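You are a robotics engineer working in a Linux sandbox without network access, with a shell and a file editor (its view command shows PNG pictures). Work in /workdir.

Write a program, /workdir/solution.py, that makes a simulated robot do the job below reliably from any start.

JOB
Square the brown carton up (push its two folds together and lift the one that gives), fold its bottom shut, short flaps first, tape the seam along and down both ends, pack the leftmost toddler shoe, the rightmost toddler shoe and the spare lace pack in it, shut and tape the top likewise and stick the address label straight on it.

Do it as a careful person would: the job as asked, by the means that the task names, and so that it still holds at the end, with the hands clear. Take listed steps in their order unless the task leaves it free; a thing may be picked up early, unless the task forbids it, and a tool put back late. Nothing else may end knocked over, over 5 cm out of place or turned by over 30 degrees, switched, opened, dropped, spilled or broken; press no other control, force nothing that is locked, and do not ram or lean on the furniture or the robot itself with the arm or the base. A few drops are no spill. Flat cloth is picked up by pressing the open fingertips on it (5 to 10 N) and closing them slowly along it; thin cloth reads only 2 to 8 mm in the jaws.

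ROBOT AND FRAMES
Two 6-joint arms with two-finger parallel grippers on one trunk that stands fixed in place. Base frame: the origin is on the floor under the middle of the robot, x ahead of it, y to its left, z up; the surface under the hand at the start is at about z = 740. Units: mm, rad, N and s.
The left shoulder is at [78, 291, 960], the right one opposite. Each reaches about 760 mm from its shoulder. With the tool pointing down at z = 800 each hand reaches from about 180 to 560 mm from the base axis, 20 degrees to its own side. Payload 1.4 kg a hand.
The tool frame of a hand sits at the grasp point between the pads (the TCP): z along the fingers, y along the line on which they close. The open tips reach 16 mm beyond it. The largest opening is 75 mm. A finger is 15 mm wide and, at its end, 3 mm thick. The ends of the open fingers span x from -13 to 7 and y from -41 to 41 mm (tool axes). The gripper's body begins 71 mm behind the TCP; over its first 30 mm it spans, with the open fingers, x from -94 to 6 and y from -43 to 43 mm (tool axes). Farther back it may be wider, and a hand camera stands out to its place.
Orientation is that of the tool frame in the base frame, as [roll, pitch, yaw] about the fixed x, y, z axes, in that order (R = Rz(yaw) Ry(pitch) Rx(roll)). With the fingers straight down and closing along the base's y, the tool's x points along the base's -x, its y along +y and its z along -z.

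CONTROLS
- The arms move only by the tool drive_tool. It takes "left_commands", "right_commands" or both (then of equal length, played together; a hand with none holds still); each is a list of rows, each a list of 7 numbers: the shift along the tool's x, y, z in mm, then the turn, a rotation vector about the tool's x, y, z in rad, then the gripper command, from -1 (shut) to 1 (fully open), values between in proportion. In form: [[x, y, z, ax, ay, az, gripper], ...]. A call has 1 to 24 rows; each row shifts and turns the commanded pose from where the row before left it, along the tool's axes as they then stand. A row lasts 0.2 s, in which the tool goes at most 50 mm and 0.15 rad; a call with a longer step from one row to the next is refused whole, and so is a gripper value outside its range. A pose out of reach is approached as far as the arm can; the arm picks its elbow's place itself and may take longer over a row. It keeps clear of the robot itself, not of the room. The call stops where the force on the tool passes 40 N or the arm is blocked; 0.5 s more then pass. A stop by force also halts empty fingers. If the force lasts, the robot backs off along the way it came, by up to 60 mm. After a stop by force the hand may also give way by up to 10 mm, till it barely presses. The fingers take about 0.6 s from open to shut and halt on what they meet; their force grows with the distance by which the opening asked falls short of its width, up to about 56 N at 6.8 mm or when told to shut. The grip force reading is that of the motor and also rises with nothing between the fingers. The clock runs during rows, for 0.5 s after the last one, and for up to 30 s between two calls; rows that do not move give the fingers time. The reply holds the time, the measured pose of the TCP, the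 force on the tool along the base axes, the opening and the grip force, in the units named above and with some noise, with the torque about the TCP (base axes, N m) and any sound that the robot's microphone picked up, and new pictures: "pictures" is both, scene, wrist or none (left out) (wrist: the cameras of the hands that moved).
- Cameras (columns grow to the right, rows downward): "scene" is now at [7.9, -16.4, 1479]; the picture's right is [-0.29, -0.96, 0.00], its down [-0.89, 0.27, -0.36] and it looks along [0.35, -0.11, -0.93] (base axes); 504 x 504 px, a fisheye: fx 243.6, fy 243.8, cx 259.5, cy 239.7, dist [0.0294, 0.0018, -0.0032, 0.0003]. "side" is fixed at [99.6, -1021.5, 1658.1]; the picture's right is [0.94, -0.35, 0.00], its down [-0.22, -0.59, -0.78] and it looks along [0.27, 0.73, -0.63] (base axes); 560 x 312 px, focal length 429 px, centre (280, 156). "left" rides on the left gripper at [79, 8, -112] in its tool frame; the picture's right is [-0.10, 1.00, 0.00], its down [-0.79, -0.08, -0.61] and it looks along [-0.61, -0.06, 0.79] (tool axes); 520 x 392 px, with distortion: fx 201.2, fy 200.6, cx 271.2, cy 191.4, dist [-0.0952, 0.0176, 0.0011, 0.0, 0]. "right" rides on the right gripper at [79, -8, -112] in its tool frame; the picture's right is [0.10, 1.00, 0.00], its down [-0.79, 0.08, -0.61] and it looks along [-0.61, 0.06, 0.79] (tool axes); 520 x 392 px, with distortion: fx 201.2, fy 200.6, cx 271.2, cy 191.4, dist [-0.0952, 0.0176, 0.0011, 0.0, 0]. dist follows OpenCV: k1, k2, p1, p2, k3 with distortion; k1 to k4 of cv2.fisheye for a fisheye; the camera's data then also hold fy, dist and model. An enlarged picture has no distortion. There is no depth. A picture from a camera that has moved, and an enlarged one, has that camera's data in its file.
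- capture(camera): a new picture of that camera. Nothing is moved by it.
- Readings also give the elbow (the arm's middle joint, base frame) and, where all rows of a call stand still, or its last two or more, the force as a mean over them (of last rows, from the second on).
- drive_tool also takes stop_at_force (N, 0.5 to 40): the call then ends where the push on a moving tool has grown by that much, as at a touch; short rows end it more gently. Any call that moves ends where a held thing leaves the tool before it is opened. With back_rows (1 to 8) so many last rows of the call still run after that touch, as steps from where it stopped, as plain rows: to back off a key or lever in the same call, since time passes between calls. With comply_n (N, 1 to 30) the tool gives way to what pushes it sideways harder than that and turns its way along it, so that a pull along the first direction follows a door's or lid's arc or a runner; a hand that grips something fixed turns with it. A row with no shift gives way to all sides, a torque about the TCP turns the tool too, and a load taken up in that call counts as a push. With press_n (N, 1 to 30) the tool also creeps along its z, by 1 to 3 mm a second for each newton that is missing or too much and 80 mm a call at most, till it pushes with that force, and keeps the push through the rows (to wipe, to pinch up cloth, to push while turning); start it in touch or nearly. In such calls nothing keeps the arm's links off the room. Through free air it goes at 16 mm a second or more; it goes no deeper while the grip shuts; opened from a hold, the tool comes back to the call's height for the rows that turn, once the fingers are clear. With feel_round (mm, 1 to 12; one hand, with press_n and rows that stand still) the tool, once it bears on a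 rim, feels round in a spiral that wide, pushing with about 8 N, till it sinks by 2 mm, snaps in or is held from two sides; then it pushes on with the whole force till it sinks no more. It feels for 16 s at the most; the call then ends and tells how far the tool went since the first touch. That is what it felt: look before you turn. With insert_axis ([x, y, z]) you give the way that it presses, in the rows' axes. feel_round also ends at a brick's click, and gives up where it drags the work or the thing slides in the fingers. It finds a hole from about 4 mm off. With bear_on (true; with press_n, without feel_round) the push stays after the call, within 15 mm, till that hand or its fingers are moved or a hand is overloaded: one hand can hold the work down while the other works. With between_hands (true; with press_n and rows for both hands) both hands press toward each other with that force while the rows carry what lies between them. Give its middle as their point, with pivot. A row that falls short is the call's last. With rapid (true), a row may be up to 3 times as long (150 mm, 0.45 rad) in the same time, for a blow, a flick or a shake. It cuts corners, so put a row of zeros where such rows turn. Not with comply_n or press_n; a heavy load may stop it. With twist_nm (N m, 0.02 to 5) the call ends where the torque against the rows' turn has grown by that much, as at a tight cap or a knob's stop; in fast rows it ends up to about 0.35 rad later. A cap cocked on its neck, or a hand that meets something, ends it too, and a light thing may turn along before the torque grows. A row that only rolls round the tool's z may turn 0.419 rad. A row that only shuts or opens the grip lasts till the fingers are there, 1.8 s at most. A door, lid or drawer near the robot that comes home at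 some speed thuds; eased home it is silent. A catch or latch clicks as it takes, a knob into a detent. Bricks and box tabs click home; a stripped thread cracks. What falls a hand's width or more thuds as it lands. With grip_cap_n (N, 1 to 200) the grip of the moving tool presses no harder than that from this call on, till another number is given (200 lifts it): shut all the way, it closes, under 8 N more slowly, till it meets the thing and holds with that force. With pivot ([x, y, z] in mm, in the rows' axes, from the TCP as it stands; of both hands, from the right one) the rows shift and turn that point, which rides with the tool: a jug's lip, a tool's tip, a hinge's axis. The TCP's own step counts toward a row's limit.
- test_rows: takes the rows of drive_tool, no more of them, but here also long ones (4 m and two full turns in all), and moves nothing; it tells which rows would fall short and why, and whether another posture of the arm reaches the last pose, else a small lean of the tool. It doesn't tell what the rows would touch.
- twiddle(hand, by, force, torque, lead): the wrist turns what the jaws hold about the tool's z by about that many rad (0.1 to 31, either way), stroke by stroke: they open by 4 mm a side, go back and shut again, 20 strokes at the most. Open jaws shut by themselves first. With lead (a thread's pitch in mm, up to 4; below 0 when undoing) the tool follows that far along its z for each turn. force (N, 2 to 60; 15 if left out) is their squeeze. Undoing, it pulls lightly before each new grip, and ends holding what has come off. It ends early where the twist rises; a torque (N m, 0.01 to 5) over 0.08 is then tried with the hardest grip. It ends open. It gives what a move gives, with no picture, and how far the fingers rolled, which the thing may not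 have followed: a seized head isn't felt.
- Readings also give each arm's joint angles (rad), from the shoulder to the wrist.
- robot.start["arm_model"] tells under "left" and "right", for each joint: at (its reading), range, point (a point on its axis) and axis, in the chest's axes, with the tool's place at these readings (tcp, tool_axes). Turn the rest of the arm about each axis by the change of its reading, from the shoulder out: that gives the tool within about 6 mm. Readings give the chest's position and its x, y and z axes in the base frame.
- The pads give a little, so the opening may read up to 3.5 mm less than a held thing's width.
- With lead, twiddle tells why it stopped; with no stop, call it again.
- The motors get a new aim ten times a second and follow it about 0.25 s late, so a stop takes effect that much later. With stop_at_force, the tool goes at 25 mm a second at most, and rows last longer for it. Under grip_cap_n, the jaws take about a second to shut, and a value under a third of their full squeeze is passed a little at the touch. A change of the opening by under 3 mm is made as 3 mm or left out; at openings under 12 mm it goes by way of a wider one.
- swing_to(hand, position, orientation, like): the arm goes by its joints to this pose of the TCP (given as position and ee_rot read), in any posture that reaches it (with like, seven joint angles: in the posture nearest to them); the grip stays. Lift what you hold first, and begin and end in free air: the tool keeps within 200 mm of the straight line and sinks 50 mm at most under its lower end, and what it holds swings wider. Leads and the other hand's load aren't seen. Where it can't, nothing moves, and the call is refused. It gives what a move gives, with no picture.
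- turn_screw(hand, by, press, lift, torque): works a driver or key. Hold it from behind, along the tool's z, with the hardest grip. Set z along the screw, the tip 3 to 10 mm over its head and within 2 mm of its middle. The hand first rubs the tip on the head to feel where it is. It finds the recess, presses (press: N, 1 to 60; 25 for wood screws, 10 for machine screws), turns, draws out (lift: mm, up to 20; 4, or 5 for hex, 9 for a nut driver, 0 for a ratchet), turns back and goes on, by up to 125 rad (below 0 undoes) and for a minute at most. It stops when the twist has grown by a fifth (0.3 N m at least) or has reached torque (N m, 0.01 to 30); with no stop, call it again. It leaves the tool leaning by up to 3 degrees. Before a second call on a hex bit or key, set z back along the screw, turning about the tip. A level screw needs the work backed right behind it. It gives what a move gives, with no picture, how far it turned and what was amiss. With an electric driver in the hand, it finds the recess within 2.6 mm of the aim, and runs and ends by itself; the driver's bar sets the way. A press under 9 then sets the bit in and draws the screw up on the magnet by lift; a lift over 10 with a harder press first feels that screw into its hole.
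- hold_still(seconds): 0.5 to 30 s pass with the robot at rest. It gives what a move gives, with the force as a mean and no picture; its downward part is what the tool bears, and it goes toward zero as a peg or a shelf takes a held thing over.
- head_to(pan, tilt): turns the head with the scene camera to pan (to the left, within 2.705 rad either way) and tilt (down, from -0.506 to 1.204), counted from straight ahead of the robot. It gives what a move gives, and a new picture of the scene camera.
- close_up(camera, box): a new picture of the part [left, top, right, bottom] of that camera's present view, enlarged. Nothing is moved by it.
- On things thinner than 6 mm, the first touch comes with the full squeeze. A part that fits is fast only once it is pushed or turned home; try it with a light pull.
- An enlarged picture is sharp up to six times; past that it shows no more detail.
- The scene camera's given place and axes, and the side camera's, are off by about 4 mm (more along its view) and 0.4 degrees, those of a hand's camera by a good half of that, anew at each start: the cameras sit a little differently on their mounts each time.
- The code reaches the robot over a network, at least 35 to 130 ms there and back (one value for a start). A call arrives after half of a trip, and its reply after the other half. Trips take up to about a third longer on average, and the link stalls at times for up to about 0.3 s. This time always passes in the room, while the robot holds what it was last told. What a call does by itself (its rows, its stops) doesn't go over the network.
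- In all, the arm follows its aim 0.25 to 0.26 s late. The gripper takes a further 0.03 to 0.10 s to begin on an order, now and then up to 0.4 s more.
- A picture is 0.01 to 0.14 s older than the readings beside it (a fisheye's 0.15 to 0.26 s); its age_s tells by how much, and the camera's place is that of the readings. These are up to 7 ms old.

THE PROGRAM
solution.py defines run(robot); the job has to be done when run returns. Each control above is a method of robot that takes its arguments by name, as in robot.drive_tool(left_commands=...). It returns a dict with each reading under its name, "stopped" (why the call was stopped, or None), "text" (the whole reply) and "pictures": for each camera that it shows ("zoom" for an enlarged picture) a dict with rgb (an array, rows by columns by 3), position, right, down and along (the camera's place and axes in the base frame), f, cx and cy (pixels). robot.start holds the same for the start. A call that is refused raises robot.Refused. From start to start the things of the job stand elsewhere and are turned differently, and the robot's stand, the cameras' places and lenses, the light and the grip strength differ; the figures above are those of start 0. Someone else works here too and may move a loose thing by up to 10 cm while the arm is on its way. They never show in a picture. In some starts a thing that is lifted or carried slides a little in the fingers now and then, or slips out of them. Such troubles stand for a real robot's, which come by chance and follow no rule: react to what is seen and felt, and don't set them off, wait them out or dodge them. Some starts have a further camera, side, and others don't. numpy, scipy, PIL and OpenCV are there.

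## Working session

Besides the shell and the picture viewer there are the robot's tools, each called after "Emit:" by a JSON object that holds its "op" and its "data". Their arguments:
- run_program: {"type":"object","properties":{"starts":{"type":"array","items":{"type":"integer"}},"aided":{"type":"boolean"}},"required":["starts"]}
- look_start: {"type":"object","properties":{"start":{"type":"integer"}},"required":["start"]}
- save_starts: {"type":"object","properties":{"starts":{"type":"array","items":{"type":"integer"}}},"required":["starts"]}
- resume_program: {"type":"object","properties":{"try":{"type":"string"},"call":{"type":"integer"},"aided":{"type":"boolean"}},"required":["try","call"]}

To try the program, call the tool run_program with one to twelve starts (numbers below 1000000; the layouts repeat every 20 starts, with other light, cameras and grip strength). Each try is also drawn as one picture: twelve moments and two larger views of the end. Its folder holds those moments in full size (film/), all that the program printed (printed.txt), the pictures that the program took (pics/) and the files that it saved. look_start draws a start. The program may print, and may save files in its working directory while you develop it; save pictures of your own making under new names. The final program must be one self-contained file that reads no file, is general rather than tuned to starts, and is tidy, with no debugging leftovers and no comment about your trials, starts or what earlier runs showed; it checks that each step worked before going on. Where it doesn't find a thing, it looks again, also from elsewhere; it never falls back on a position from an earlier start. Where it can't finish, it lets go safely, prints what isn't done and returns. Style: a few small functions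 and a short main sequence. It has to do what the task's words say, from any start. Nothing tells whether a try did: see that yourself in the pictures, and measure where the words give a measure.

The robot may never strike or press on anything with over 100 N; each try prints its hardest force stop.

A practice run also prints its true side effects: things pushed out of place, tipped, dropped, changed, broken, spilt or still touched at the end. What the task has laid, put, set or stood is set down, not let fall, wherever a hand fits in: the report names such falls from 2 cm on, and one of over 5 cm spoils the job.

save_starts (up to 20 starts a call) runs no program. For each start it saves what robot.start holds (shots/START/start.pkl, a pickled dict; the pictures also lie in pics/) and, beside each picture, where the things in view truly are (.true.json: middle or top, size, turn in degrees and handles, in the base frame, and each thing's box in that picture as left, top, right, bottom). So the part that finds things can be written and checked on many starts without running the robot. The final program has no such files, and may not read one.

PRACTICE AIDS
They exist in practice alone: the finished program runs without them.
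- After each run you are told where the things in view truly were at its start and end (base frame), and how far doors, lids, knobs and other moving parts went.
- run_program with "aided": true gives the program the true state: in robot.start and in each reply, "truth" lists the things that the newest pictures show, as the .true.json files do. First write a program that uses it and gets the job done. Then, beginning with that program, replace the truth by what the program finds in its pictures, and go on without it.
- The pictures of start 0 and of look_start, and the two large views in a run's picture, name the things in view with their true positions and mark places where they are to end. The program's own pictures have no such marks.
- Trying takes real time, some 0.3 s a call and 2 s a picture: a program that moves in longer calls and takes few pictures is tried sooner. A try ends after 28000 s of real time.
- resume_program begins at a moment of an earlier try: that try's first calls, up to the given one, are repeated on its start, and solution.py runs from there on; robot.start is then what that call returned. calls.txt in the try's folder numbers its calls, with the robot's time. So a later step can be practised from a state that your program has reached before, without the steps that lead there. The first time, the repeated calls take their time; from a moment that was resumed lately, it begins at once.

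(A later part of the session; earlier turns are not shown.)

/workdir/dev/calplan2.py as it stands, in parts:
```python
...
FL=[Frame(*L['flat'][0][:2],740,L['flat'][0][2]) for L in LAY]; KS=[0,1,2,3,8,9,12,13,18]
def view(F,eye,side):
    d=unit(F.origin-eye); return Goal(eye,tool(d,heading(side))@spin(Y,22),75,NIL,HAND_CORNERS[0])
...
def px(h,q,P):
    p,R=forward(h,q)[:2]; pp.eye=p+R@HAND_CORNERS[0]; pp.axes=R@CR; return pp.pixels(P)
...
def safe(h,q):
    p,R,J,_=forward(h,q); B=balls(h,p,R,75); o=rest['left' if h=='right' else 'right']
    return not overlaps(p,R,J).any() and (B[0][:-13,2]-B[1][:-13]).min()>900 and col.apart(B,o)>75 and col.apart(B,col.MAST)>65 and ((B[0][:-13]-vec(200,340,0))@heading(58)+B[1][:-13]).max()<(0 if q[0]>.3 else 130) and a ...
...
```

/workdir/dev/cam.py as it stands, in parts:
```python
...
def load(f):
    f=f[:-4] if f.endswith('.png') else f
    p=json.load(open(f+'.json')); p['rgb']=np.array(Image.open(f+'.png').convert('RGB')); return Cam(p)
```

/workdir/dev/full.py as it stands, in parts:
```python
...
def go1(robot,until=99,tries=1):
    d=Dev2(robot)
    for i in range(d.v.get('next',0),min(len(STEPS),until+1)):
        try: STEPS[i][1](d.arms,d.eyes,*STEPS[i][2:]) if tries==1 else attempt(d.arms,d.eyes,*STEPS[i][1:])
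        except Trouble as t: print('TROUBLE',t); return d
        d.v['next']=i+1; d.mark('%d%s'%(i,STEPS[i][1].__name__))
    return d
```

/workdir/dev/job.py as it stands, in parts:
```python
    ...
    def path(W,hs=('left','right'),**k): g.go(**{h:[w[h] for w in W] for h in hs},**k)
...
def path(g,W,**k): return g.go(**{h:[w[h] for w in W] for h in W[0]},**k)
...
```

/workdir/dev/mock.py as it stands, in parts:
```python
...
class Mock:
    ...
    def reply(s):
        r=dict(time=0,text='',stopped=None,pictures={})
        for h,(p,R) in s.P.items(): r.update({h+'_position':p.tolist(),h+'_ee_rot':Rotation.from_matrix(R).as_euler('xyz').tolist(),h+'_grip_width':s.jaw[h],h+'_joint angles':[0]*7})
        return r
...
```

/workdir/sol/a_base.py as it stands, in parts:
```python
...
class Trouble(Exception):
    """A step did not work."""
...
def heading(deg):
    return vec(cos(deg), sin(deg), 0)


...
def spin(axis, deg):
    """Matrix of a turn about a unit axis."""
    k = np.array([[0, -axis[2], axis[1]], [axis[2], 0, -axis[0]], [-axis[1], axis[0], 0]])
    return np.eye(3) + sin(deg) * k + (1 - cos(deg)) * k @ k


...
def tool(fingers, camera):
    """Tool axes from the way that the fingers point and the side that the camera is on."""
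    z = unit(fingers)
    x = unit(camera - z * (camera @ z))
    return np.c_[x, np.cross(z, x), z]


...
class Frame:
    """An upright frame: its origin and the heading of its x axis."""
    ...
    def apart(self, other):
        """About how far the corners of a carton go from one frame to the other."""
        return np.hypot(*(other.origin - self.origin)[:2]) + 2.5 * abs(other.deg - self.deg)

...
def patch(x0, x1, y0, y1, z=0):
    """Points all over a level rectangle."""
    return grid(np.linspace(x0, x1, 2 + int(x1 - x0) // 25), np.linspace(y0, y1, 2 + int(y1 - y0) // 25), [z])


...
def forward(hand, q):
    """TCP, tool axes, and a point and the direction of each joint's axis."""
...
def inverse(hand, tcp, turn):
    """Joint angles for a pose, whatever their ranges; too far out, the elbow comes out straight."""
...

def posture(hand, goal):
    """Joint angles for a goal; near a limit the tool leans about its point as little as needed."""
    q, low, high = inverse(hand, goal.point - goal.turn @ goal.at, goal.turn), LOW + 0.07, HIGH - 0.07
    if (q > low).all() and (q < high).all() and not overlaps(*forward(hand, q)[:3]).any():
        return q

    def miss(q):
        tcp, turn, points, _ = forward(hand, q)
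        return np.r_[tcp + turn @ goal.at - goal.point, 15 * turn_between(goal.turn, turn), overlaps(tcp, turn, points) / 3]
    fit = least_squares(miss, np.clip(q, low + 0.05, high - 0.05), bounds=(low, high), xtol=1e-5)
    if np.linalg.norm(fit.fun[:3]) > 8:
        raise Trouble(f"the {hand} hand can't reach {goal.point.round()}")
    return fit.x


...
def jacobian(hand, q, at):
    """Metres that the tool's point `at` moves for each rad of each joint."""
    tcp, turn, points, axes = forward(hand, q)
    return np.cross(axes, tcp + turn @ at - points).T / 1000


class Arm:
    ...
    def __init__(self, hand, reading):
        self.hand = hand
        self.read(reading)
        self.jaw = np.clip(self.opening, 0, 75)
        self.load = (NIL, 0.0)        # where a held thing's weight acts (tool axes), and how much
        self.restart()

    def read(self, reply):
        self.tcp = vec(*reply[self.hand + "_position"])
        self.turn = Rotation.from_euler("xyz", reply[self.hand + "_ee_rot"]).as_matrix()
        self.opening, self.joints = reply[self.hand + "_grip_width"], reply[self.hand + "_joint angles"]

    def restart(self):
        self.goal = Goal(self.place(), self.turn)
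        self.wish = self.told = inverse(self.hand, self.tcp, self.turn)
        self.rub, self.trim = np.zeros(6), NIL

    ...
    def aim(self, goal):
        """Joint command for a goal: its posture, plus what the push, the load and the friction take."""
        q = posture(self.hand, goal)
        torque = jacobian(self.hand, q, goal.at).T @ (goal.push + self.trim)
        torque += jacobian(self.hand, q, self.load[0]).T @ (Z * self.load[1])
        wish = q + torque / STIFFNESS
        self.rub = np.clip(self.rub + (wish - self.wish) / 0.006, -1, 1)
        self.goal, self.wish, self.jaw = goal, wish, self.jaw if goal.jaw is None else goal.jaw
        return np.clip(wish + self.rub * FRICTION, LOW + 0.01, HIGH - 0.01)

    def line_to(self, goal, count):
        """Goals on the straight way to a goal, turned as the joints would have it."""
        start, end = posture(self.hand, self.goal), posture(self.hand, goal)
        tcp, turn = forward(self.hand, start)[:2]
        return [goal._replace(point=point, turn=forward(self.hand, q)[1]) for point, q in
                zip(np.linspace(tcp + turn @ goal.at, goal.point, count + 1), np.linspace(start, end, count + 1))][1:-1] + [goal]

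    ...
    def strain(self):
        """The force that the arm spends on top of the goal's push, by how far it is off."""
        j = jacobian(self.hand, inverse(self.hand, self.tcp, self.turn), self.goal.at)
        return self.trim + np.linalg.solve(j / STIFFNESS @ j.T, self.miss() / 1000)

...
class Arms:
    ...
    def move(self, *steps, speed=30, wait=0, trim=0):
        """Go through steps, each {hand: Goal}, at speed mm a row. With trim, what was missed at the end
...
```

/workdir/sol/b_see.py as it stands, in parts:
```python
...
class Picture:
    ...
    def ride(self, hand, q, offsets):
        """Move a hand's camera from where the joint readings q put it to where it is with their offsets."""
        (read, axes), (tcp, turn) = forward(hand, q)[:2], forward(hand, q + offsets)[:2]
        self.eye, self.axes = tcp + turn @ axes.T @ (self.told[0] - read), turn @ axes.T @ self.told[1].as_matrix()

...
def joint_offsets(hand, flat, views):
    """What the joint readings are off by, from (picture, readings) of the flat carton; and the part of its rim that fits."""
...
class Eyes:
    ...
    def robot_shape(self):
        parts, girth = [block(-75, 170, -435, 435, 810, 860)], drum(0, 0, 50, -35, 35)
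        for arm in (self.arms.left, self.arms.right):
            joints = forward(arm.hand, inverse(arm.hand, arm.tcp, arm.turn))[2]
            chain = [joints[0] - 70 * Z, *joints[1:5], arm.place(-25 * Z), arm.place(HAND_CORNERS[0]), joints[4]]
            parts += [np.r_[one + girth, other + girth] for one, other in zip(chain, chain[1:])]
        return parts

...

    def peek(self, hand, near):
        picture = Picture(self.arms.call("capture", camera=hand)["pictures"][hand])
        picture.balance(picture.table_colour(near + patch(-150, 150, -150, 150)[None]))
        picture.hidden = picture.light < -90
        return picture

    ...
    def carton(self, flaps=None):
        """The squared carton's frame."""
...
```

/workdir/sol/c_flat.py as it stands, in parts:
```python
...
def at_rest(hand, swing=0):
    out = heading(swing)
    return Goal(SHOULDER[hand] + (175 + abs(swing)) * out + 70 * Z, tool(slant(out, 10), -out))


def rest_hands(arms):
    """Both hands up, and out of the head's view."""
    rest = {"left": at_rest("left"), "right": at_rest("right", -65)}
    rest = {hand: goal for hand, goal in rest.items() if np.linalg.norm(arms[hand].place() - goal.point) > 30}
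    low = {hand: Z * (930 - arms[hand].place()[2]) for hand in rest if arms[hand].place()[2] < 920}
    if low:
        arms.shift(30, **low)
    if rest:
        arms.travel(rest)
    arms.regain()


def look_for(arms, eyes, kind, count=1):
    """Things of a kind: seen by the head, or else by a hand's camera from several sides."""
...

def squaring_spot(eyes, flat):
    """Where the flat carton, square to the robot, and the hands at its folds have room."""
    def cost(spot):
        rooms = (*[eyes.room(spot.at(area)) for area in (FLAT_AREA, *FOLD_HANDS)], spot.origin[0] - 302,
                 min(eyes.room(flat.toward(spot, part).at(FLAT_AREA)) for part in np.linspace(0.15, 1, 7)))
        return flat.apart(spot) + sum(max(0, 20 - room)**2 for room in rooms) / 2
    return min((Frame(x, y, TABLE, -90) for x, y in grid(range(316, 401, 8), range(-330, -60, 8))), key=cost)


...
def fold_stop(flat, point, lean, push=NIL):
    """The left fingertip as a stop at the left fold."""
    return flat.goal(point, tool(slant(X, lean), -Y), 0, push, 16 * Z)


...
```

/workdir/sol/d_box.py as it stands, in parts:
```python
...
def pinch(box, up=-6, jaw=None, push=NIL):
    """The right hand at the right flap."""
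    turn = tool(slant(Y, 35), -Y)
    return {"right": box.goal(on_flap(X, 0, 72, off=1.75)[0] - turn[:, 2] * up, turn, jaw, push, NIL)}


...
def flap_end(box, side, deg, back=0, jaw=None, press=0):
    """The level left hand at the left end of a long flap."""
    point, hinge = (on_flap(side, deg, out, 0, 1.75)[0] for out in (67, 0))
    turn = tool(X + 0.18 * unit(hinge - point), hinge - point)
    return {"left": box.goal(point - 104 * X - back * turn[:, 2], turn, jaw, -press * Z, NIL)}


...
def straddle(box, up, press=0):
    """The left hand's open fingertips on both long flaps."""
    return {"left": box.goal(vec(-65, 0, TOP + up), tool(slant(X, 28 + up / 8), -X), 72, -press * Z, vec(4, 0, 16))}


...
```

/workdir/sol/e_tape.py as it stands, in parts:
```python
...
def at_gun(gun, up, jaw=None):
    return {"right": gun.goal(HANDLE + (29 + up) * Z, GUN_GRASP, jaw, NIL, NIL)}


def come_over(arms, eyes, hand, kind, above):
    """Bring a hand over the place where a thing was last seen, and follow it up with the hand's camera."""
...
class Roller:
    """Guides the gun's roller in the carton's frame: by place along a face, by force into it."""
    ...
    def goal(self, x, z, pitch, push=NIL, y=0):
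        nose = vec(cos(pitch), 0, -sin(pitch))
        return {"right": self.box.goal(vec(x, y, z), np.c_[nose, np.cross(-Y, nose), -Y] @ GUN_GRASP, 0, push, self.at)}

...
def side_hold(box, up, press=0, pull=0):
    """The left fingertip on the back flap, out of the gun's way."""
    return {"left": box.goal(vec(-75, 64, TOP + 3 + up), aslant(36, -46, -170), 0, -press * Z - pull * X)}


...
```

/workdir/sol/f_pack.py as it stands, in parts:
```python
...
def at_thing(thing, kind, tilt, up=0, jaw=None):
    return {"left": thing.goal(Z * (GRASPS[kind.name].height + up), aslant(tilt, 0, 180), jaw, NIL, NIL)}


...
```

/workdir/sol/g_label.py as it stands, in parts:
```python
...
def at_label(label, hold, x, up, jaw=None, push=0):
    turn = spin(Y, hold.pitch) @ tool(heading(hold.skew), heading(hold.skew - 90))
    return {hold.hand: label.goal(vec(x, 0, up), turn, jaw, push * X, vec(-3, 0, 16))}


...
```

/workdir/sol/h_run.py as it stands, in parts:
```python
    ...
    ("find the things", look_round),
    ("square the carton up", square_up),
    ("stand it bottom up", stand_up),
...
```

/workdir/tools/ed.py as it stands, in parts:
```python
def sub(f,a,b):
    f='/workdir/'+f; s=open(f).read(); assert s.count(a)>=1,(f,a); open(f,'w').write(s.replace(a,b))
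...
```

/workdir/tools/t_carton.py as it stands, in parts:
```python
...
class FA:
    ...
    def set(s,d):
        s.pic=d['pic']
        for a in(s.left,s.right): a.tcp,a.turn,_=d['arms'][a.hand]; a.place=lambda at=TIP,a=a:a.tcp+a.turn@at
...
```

```bash
cd /workdir; nproc; cat dev/calplan2.py; cat dev/mock.py; cat tools/t_cal3.py; cat tools/t_box.py; cat tools/ed.py; python3 -c "
import pickle
L=pickle.load(open('looks/layouts.pkl','rb'))
for i,l in enumerate(L): print(i,[round(v) for v in l['flat'][0]], [[round(v) for v in s] for s in l['shoes']], [round(v) for v in l['pack'][0]], [round(v) for v in l['label'][0]], [[round(v) for v in s] for s in l['gun']])"
```

```text
2
from mock import *
import itertools
from t_carton import loadpic
from multiprocessing import Pool
pic=loadpic('/workdir/runs/088_start3/pics/000_left.png'); pp=Picture(pic)
ims=[loadpic(f)['rgb'] for f in glob.glob('/workdir/runs/088_start3/pics/*left.png')]; FM=cv2.dilate((np.percentile(np.array(ims)[...,0],85,axis=0)<75).astype('uint8'),np.ones((9,9)))
FL=[Frame(*L['flat'][0][:2],740,L['flat'][0][2]) for L in LAY]; KS=[0,1,2,3,8,9,12,13,18]
def view(F,eye,side):
    d=unit(F.origin-eye); return Goal(eye,tool(d,heading(side))@spin(Y,22),75,NIL,HAND_CORNERS[0])
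E=np.r_[grid([-205,205],range(-120,121,40),[8]),grid(range(-180,181,40),[-136,136],[8])]; ED=np.where(abs(E[:,:1])==205,Y,X)
CR=np.c_[[0,1,0],[-.79,0,-.61],[-.61,0,.79]]
def px(h,q,P):
    p,R=forward(h,q)[:2]; pp.eye=p+R@HAND_CORNERS[0]; pp.axes=R@CR; return pp.pixels(P)
rest={h:balls(h,*forward(h,posture(h,at_rest(h,-65 if h=='right' else 0)))[:2],75) for h in SIDE}; LF=[t[1] for k in range(20) for t in things(k) if t[0]=='leaflet']
def safe(h,q):
    p,R,J,_=forward(h,q); B=balls(h,p,R,75); o=rest['left' if h=='right' else 'right']
    return not overlaps(p,R,J).any() and (B[0][:-13,2]-B[1][:-13]).min()>900 and col.apart(B,o)>75 and col.apart(B,col.MAST)>65 and ((B[0][:-13]-vec(200,340,0))@heading(58)+B[1][:-13]).max()<(0 if q[0]>.3 else 130) and all(wedge(B,t)>35 for t in LF)
def info(a):
    h,eye,side=a; I=[];Q=[]
    for k in KS:
        g=view(FL[k],vec(*eye),side); q=inverse(h,g.point-g.turn@g.at,g.turn)
        if min((q-LOW).min(),(HIGH-q).min())<.12 or q[1]<-.9 or not safe(h,q): return
        P=FL[k].at(E); t=px(h,q,FL[k].at(E+ED)); uv=px(h,q,P); t-=uv; n=np.c_[t[:,1],-t[:,0]]/np.linalg.norm(t,axis=1)[:,None]
        x860=P[:,0]+(pp.eye[0]-P[:,0])*(112/(pp.eye[2]-748)); ok=(uv>15).all(1)&(uv<[505,377]).all(1)&(x860>175)&(P[:,0]>175); ok[ok]=FM[uv[ok,1].astype(int),uv[ok,0].astype(int)]==0
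        J=np.array([((px(h,q+np.radians(e),P)-uv)*n).sum(1) for e in np.eye(6)]).T[ok]/2.5; I+=[J.T@J]; Q+=[q]
        if ok.sum()<12: return
    return a,np.array(I),np.array(Q)
if __name__=='__main__':
  b=Frame(430,-180,876,-48)
  WP={'left':[straddle(b,0),flap_end(b,Y,0),side_hold(b,0),{'left':fold_stop(Frame(340,-150,740,-90),vec(-220,0,0),37)},at_thing(Frame(550,100,740,-40),SHOE,36),at_label(Frame(680,-50,815,-40),HOLDS[0],-30,0)],
      'right':[pinch(b),Roller(None,b).goal(135,0,92),Roller(None,b).goal(-135,0,18),at_gun(Frame(240,-500,740,40),0),{'right':Goal(vec(340,-380,750),UPRIGHT)}]}
  for h,k in SIDE.items():
    Js=np.concatenate([jacobian(h,posture(h,s[h]),s[h].at)*17.45 for s in WP[h]]); M=Js.T@Js/len(WP[h])
    C=[c for c in Pool(4).map(info,[(h,(x,y,z),s) for x in(240,330,420,500) for y in((200,100,0,-100) if k>0 else (-350,-250,-150,-50,50)) for z in(1060,1150) for s in range(-180,180,30)]) if c]
    P0=np.diag(1/vec(1,1,1,3,3,3)**2); cost=lambda S:np.sqrt(np.trace(M@np.linalg.inv(P0+sum(C[i][1] for i in S)),axis1=1,axis2=2)).mean()
    for N in(3,4,5,6):
        S_=list(range(N))
        for it in range(3):
            for j in range(N): S_[j]=min(set(range(len(C)))-set(S_[:j]+S_[j+1:]),key=lambda i:cost(S_[:j]+[i]+S_[j+1:]))
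        print(h,len(C),N,'%.1f'%cost(S_))
        if N==5:
            home=posture(h,at_rest(h,-65 if h=='right' else 0)); length=lambda o:abs(np.diff([home]+[C[i][2][0] for i in o]+[home],axis=0)*[2,1,1,1,1,.7]).max(1).sum()
            o=min(itertools.permutations(S_),key=length)
            for i in o: print('   ',C[i][0][1:],(C[i][2][0]*57.3).round())
            print('   paths',[all(safe(h,x) for kk in range(len(KS)) for L in[[home]+[C[i][2][kk] for i in o]+[home]] for x in np.linspace(L[j],L[j+1],8)[1:-1]) for j in range(N+1)])
"ideal robot: records every Goal passed to Arm.aim and checks sphere clearances"
from harness import *
import col
NEED=np.full(64,30.); NEED[55:60]=(40,45,65,65,55)
class Refused(Exception): pass
class Mock:
    Refused=Refused
    def __init__(s):
        s.P={h:(vec(295,157*k,1000),HANGING.copy()) for h,k in SIDE.items()}; s.jaw={h:75. for h in SIDE}; s.n=0; s.rows=0; s.log=[]; s.start=s.reply()
    def reply(s):
        r=dict(time=0,text='',stopped=None,pictures={})
        for h,(p,R) in s.P.items(): r.update({h+'_position':p.tolist(),h+'_ee_rot':Rotation.from_matrix(R).as_euler('xyz').tolist(),h+'_grip_width':s.jaw[h],h+'_joint angles':[0]*7})
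        return r
    def head_to(s,**k): return s.reply()
    def drive_tool(s,pictures=None,**k):
        s.n+=1; C={h:k[h+'_commands'] for h in SIDE if h+'_commands' in k}; n=len(next(iter(C.values()))); s.rows+=n
        for i in range(n):
            for h,c in C.items():
                r=np.array(c[i]); p,R=s.P[h]; assert np.linalg.norm(r[:3])<=50 and np.linalg.norm(r[3:6])<=.15 and abs(r[6])<=1,r
                s.P[h]=(p+R@r[:3],R@Rotation.from_rotvec(r[3:6]).as_matrix()); s.jaw[h]=(r[6]+1)*37.5
            s.log.append((s.n,dict(s.P),dict(s.jaw)))
        return s.reply()
def balls(h,p,R,o):
    B=col.balls(o); P=p+B[:,:3]@R.T; J=forward(h,inverse(h,p,R))[2]; t=np.linspace(0,1,6)[:,None]
    return np.r_[P,J[1]+(J[2]-J[1])*t,J[2]+(J[3]-J[2])*t,[(J[3]+J[4])/2]],np.r_[B[:,3],[42]*6,[40]*6,35]
def stiff():
    "goals land exactly"
    S.STIFFNESS[:]=1e9; S.FRICTION[:]=0; Arm.learn=lambda *a,**k:None
def report(m,boxes=(),tag='',quiet=False):
    W={}
    def low(k,v,n):
        if v<W.get(k,(999,))[0]: W[k]=(v,n)
    for n,P,J in m.log:
        B={h:balls(h,*P[h],J[h]) for h in SIDE}; L=B['left']
        low('hands',col.apart((L[0],L[1]+NEED[-len(L[1]):]),B['right']),n)
        for h in SIDE:
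            q=inverse(h,*P[h]); low('q'+h[0],100*min((q-LOW).min(),(HIGH-q).min()),n)
            low('mast',col.apart(B[h],col.MAST)-35,n); low('plate',col.gap((B[h][0][:-13],B[h][1][:-13]),col.PLATE),n)
            for name,p,sz in boxes: low(name,col.gap(B[h],(vec(*p[:2],740+sz[2]/2),spin(Z,p[2]),np.array(sz)/2)),n)
    if not quiet: print(tag,' '.join('%s %d@%d'%(k,*v) for k,v in W.items() if v[0]<25),'| calls',m.n,'rows',m.rows)
    m.log=[]; return W
def gunballs(p,R):
    G=R@GUN_GRASP.T; return col.gun_spheres(p+R@in_hand(ROLLER),G)
def wedge(Sp,p):
    "gap to the leaning leaflet"
    L=Frame(*p[:2],740,p[2]).local(Sp[0]); n=unit(vec(0,-265,150)); d=np.maximum.reduce([(L-vec(0,-96,0))@n,abs(L[:,0])-210,L[:,2]-265]); return (d-Sp[1]).min()
def report(m,boxes=(),tag='',gun=False,box=None,lim=20):
    W={}
    def low(k,v,n):
        if v<W.get(k,(999,))[0]: W[k]=(v,n-m.log[0][0])
    for n,P,J in m.log:
        B={h:balls(h,*P[h],J[h]) for h in SIDE}; L=B['left']
        low('hands',col.apart((L[0],L[1]+NEED[-len(L[1]):]),B['right']),n)
        for h in SIDE: q=inverse(h,*P[h]); low('q'+h[0],100*min((q-LOW).min(),(HIGH-q).min())+13.5,n)
        if gun: B['gun']=gunballs(*P['right']); low('gun-left',col.apart(L,B['gun']),n); low('gun-table',(B['gun'][0][:,2]-B['gun'][1]).min()-740,n)
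        for h,Sp in B.items():
            low('mast',col.apart(Sp,col.MAST)-35,n); low('plate',col.gap(Sp if h=='gun' else (Sp[0][:-13],Sp[1][:-13]),col.PLATE),n)
            for name,p,sz in boxes: low(h[0]+'-'+name,wedge(Sp,p) if name=='leaflet' else col.gap(Sp,(vec(*p[:2],740+sz[2]/2),spin(Z,p[2]),np.array(sz)/2)),n)
    print(tag,' '.join('%s %d@%d'%(k,*v) for k,v in W.items() if v[0]<lim))
    m.log=[]; return W
import sys; sys.path[:0]=['/workdir/dev','/workdir/tools']
from t_cal import *
rng=np.random.default_rng(1); b=Frame(430,-180,876,-48)
WP={'left':[straddle(b,0),flap_end(b,Y,0),side_hold(b,0),at_thing(Frame(550,100,740,-40),SHOE,36)],'right':[pinch(b),Roller(None,b).goal(135,0,92),Roller(None,b).goal(-135,0,18),{'right':Goal(vec(340,-380,750),UPRIGHT)}]}
for run in sys.argv[1:]:
  F=Frame(*pickle.load(open(glob.glob('/workdir/runs/'+run+'/d_*flat*')[0],'rb'))['F']); print(FL.local(F.origin),F.deg-FL.deg)
  for h in SIDE:
    V=[]; Js=np.concatenate([jacobian(h,posture(h,s[h]),s[h].at)*1000 for s in WP[h]])
    for f in sorted(glob.glob('/workdir/runs/'+run+'/pics/*%s.png'%h)):
        d=loadpic(f); p=Picture(d); p.balance(p.table_colour(F.origin+patch(-150,350,-350,350)[None])); p.hidden=p.light<-90; turn=cR(d)@M[h][1].T; V+=[(p,inverse(h,d['position']-turn@M[h][0],turn))]
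    t0=time.time(); o,m=joint_offsets(h,F,V); print(run,h,np.degrees(o),'%.2f'%m,np.mean([len(flat_edges(p,F,20)[0]) for p,q in V]).round(),'raw',np.linalg.norm((Js@o).reshape(-1,3),axis=1)); o_=[]
    for i in range(10):
        W=[V[i] for i in rng.choice(len(V),5,False)]; [p.remount(np.zeros(6)) for p,q in W]; x,m=joint_offsets(h,F,W); o_+=['%.1f(%.2f)'%(np.linalg.norm((Js@(x-o)).reshape(-1,3),axis=1).mean(),m)]
    print('   ',*o_)
import sys; sys.path.insert(0,'/workdir/dev')
from mock import *
_p=S.posture; worst={}
def post(h,g,*a):
    q=_p(h,g,*a); worst[h]=max(worst.get(h,0),round(np.degrees(np.linalg.norm(turn_between(g.turn,forward(h,q)[1]))))); return q
S.posture=post
stiff(); S.print=lambda *a,**k:None; Arm.strain=lambda s:NIL; Arms.grip=lambda s,h,j,m=0:4
for k in map(int,sys.argv[2:]):
    m=Mock(); arms=Arms(m); e=TruthEyes(None); e.layout(k); e.carton=lambda f=0:e.box; e.tape_on=lambda *a:.3; rest_hands(arms); T=things(k); m.log=[]
    for i in map(int,sys.argv[1].split(',')):
        name,fn,*a=STEPS[i]; e.box=station(e,ON_BOTTOM if "top" in name else ON_END if "its bottom" in name else ON_FLAPS)
        try: worst.clear(); fn(arms,e,*a); report(m,T,'%d %s '%(k,show(e.box))+name+str({h[0]:v for h,v in worst.items() if v>4}),lim=15)
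        except Trouble as x: print('   ',name,x)
def sub(f,a,b):
    f='/workdir/'+f; s=open(f).read(); assert s.count(a)>=1,(f,a); open(f,'w').write(s.replace(a,b))
def fn(f,name,new):
    "replace a top-level def"
    import re
    f='/workdir/'+f; s=open(f).read(); m=re.search(r'^def %s\(.*?(?=^\S|\Z)'%name,s[:],re.S|re.M)
    i=m.start(); j=re.compile(r'\n\n\n|\Z').search(s,i).start()
    open(f,'w').write(s[:i]+new.strip('\n')+s[j:] if new else s[:i]+s[j+3:])
A,B,C,D,T,P,G,H=['sol/'+x+'.py' for x in 'a_base b_see c_flat d_box e_tape f_pack g_label h_run'.split()]
0 [283, -161, -126] [[511, 138, -123], [458, 65, -129]] [656, 110, -42] [611, 4, -126] [[212, -561, 54]]
1 [403, -198, -148] [[593, 121, -120], [548, 36, -142]] [519, 246, -28] [738, 28, -142] [[324, -558, 39]]
2 [222, -242, -143] [[526, -23, -140], [455, -77, -146]] [412, 104, 46] [584, -180, -143] [[37, -604, 37]]
3 [387, -127, -102] [[570, 231, -128], [501, 129, -113]] [434, 261, -31] [673, 30, -102] [[242, -484, 49]]
4 [311, -192, -145] [[625, 13, -142], [551, -38, -148]] [563, 138, -80] [675, -147, -145] [[107, -543, 35]]
5 [248, -277, -139] [[539, -40, -136], [471, -98, -142]] [561, 63, -48] [605, -194, -139] []
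6 [306, -215, -107] [[585, 53, -135], [472, 11, -118]] [477, 171, 84] [614, -145, -96] [[155, -615, 50]]
7 [319, -197, -135] [[590, 62, -132], [527, -2, -138]] [679, 78, 140] [669, -86, -135] [[187, -582, 45]]
8 [280, -268, -149] [[606, -82, -146], [529, -128, -152]] [454, -3, -85] [647, -244, -149] [[59, -609, 31]]
9 [284, -135, -142] [[691, -25, -150], [583, -84, -173]] [580, 84, -132] [711, -232, -180] [[248, -510, 21]]
10 [357, -88, -102] [[574, 270, -112], [498, 157, -126]] [444, 300, -126] [642, 90, -144] [[353, -396, 38]]
11 [296, -233, -147] [[616, -38, -144], [541, -87, -150]] [526, 75, -131] [661, -199, -147] [[84, -580, 33]]
12 [427, -199, -149] [[754, 61, -154], [647, -16, -147]] [623, 146, -81] [765, -127, -135] [[231, -458, 11]]
13 [418, -59, -75] [[363, 347, -113], [344, 223, -93]] [221, 252, 59] [562, 134, -97] [[488, -441, 75]]
14 [386, -109, -96] [[419, 314, -83], [484, 159, -104]] [309, 202, -87] [638, 111, -89] [[483, -478, 83]]
15 [337, -126, -110] [[592, 221, -146], [578, 85, -137]] [460, 154, -67] [691, -72, -101] [[303, -511, 50]]
16 [374, -184, -109] [[535, 156, -134], [468, 67, -128]] [369, 140, 39] [669, -21, -131] [[196, -548, 38]]
17 [450, -133, -103] [[548, 229, -100], [527, 142, -106]] [382, 179, -106] [692, 143, -103] []
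18 [384, -72, -80] [[492, 310, -106], [450, 218, -104]] [360, 388, -94] [642, 225, -120] [[500, -429, 108]]
19 [437, -128, -120] [[498, 277, -106], [561, 121, -113]] [371, 143, -107] [729, 63, -98] [[417, -491, 63]]
```

```bash
cd /workdir; cat > dev/calplan3.py <<'E'
from calplan2 import *
AIM=Frame(360,-170,740,0); KS=[0,1,2,3,8,9,12,13,17]
def info(a):
    h,eye,side=a; I=[]
    g=view(AIM,vec(*eye),side); q=inverse(h,g.point-g.turn@g.at,g.turn)
    if min((q-LOW).min(),(HIGH-q).min())<.12 or q[1]<-.9 or not safe(h,q) or (h=='left' and q[0]<.3): return
    for k in KS:
        P=FL[k].at(E); t=px(h,q,FL[k].at(E+ED)); uv=px(h,q,P); t-=uv; n=np.c_[t[:,1],-t[:,0]]/np.linalg.norm(t,axis=1)[:,None]
        x860=P[:,0]+(pp.eye[0]-P[:,0])*(112/(pp.eye[2]-748)); ok=(uv>15).all(1)&(uv<[505,377]).all(1)&(x860>175)&(P[:,0]>175); ok[ok]=FM[uv[ok,1].astype(int),uv[ok,0].astype(int)]==0
        J=np.array([((px(h,q+np.radians(e),P)-uv)*n).sum(1) for e in np.eye(6)]).T[ok]/2.5; I+=[J.T@J]
    return a,np.array(I),q
import functools
if __name__=='__main__':
  b=Frame(430,-180,876,-48)
  WP={'left':[straddle(b,0),flap_end(b,Y,0),side_hold(b,0),{'left':fold_stop(Frame(340,-150,740,-90),vec(-220,0,0),37)},at_thing(Frame(550,100,740,-40),SHOE,36),at_label(Frame(680,-50,815,-40),HOLDS[0],-30,0)],
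      'right':[pinch(b),Roller(None,b).goal(135,0,92),Roller(None,b).goal(-135,0,18),at_gun(Frame(240,-500,740,40),0),{'right':Goal(vec(340,-380,750),UPRIGHT)}]}
  for h,k in SIDE.items():
    Js=np.concatenate([jacobian(h,posture(h,s[h]),s[h].at)*17.45 for s in WP[h]]); M=Js.T@Js/len(WP[h])
    C=[c for c in Pool(2).map(info,[(h,(x,y,z),s) for x in(240,330,420,500) for y in((150,50,-50,-150) if k>0 else (-350,-250,-150,-50,50)) for z in(1060,1150) for s in range(-180,180,30)]) if c]
    P0=np.diag(1/vec(1,1,1,3,3,3)**2); home=posture(h,at_rest(h,-65 if h=='right' else 0)); Q=[c[2] for c in C]+[home]
    @functools.lru_cache(None)
    def ok(i,j): return all(safe(h,x) or (j==-1 or i==-1) and np.abs(x-home).max()<.25 for x in np.linspace(Q[i],Q[j],9)[1:-1])
    def err(S): return np.sqrt(np.trace(M@np.linalg.inv(P0+sum(C[i][1] for i in S)),axis1=1,axis2=2)).mean()
    def length(S): return abs(np.diff([home]+[Q[i] for i in S]+[home],axis=0)*[2,1,1,1,1,1]).max(1).sum()
    rng=np.random.default_rng(0); best=[]
    for r in range(6):
        S_=list(rng.choice(len(C),5,False))
        for it in range(4):
            for j in range(5):
                c=sorted(set(range(len(C)))-set(S_[:j]+S_[j+1:]),key=lambda i:err(S_[:j]+[i]+S_[j+1:])+.02*length(S_[:j]+[i]+S_[j+1:])); L=[-1]+S_+[-1]
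                S_[j]=next((i for i in c if ok(L[j],i) and ok(i,L[j+2])),next((i for i in c if ok(L[j],i)),c[0]))
        L=[-1]+S_+[-1]
        if all(ok(a,b_) for a,b_ in zip(L,L[1:])): best+=[(err(S_)+.02*length(S_),S_)]
    print(h,len(C),[round(b_[0],2) for b_ in best])
    if best:
        S_=min(best)[1]; print('%.2f %.1f'%(err(S_),length(S_)))
        for i in S_: print('   ',C[i][0][1:],(C[i][2]*57.3).round())
E
cd dev; time PYTHONPATH=../tools python3 calplan3.py
```

```text
Traceback (most recent call last):
  File "/workdir/dev/calplan3.py", line 1, in <module>
    from calplan2 import *
  File "/workdir/dev/calplan2.py", line 1, in <module>
    from mock import *
  File "/workdir/dev/mock.py", line 2, in <module>
    from harness import *
  File "/workdir/dev/harness.py", line 7, in <module>
    for f in sorted(glob.glob('/workdir/sol/*.py')): exec(compile(open(f).read(),f,'exec'),S.__dict__)
                                                     ~~~~^^^^^^^^^^^^^^^^^^^^^^^^^^^^^^^^^^^^^^^^^^^^^
  File "/workdir/sol/a_base.py", line 5, in <module>
    import cv2
ModuleNotFoundError: No module named 'cv2'

real	0m0.139s
user	0m0.175s
sys	0m0.029s
```

```bash
cd /workdir; cat > /tmp/e.py <<'E'
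from ed import *
sub(A,'''def posture(hand, goal):
    """Joint angles for a goal; near a limit the tool leans about its point as little as needed."""
    q, low, high = inverse(hand, goal.point - goal.turn @ goal.at, goal.turn), LOW + 0.07, HIGH - 0.07''','''def posture(hand, goal, offsets=0):
    """Joint angles for a goal; near a limit the tool leans about its point as little as needed."""
    q, low, high = inverse(hand, goal.point - goal.turn @ goal.at, goal.turn), LOW + offsets + 0.06, HIGH + offsets - 0.06''')
sub(A,'''        self.hand = hand
        self.read(reading)''','''        self.hand, self.offsets = hand, np.zeros(6)        # true joint angles less the read ones
        self.read(reading)''')
sub(A,'''        self.tcp = vec(*reply[self.hand + "_position"])
        self.turn = Rotation.from_euler("xyz", reply[self.hand + "_ee_rot"]).as_matrix()
''','''        turn = Rotation.from_euler("xyz", reply[self.hand + "_ee_rot"]).as_matrix()
        self.angles = inverse(self.hand, vec(*reply[self.hand + "_position"]), turn)
        self.tcp, self.turn = forward(self.hand, self.angles + self.offsets)[:2]
''')
sub(A,'''        self.wish = self.told = inverse(self.hand, self.tcp, self.turn)
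''','''        self.wish, self.told = self.angles + self.offsets, self.angles
''')
sub(A,'''        q = posture(self.hand, goal)
''','''        q = posture(self.hand, goal, self.offsets)
''')
sub(A,"np.clip(wish + self.rub * FRICTION, LOW","np.clip(wish + self.rub * FRICTION - self.offsets, LOW")
sub(A,"start, end = posture(self.hand, self.goal), posture(self.hand, goal)","start, end = posture(self.hand, self.goal, self.offsets), posture(self.hand, goal, self.offsets)")
sub(A,"j = jacobian(self.hand, inverse(self.hand, self.tcp, self.turn), self.goal.at)","j = jacobian(self.hand, self.angles + self.offsets, self.goal.at)")
sub(B,"forward(arm.hand, inverse(arm.hand, arm.tcp, arm.turn))[2]","forward(arm.hand, arm.angles + arm.offsets)[2]")
sub(B,'''["pictures"][hand])
''','''["pictures"][hand])
        picture.ride(hand, self.arms[hand].angles, self.arms[hand].offsets)
''')
sub(C,'''def squaring_spot(''','''def calibrate(arms, eyes, hand):
    """Learn what a hand's joint readings are off by, from its views of the flat carton."""
    rest_hands(arms)
    arm, flat, views = arms[hand], look_for(arms, eyes, FLAT), []
    for x, y, side in VIEWS[hand]:
        eye = vec(x, y, 1060)
        turn = tool(vec(360, -170, TABLE) - eye, heading(side)) @ spin(Y, 22)
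        arms.move({hand: Goal(eye, turn, 75, NIL, HAND_CORNERS[0])}, speed=45, wait=2)
        views.append((eyes.peek(hand, flat.origin, 350), arm.angles))
    arms.move({hand: REST[hand]}, speed=45)
    offsets, fitting = joint_offsets(hand, flat, views)
    print("  ", hand, np.degrees(offsets), "%.2f" % fitting)
    if fitting < 0.5 or flat.apart(look_for(arms, eyes, FLAT)) > 8:
        raise Trouble(f"the views of the {hand} hand don't agree")
    arm.offsets, arm.wish = offsets, arm.wish + offsets - arm.offsets


def squaring_spot(''')
sub(C,'''def rest_hands(arms):
    """Both hands up, and out of the head's view."""
    rest = {"left": at_rest("left"), "right": at_rest("right", -65)}
    rest = {hand: goal for hand, goal in rest.items() if''','''REST = {"left": at_rest("left"), "right": at_rest("right", -65)}


def rest_hands(arms):
    """Both hands up, and out of the head's view."""
    rest = {hand: goal for hand, goal in REST.items() if''')
sub(B,"def peek(self, hand, near):","def peek(self, hand, near, wide=150):")
sub(B,"patch(-150, 150, -150, 150)","patch(-150, wide, -wide, wide)")
sub(H,'''    ("square the''','''    ("calibrate the left arm", calibrate, "left"),
    ("calibrate the right arm", calibrate, "right"),
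    ("square the''')
E
PYTHONPATH=tools:$PYTHONPATH python3 /tmp/e.py
cat > solution.py <<'E'
import sys; sys.path.insert(0,'/workdir/dev')
from full import *
def run(robot):
    d=go1(robot,2); a,e=d.arms,d.eyes
    # check: hand-camera estimates of things with the offsets
    for kind in (SHOE,PACK):
        try: come_over(a,e,'left',kind,lambda t,up: at_thing(t,kind,40,92+up,75)); rest_hands(a)
        except Trouble as t: print(t)
    come_over(a,e,"right", GUN, lambda gun, up: at_gun(gun, 70 + 0.7 * up, 60))
E
```

```text
(no output)
```

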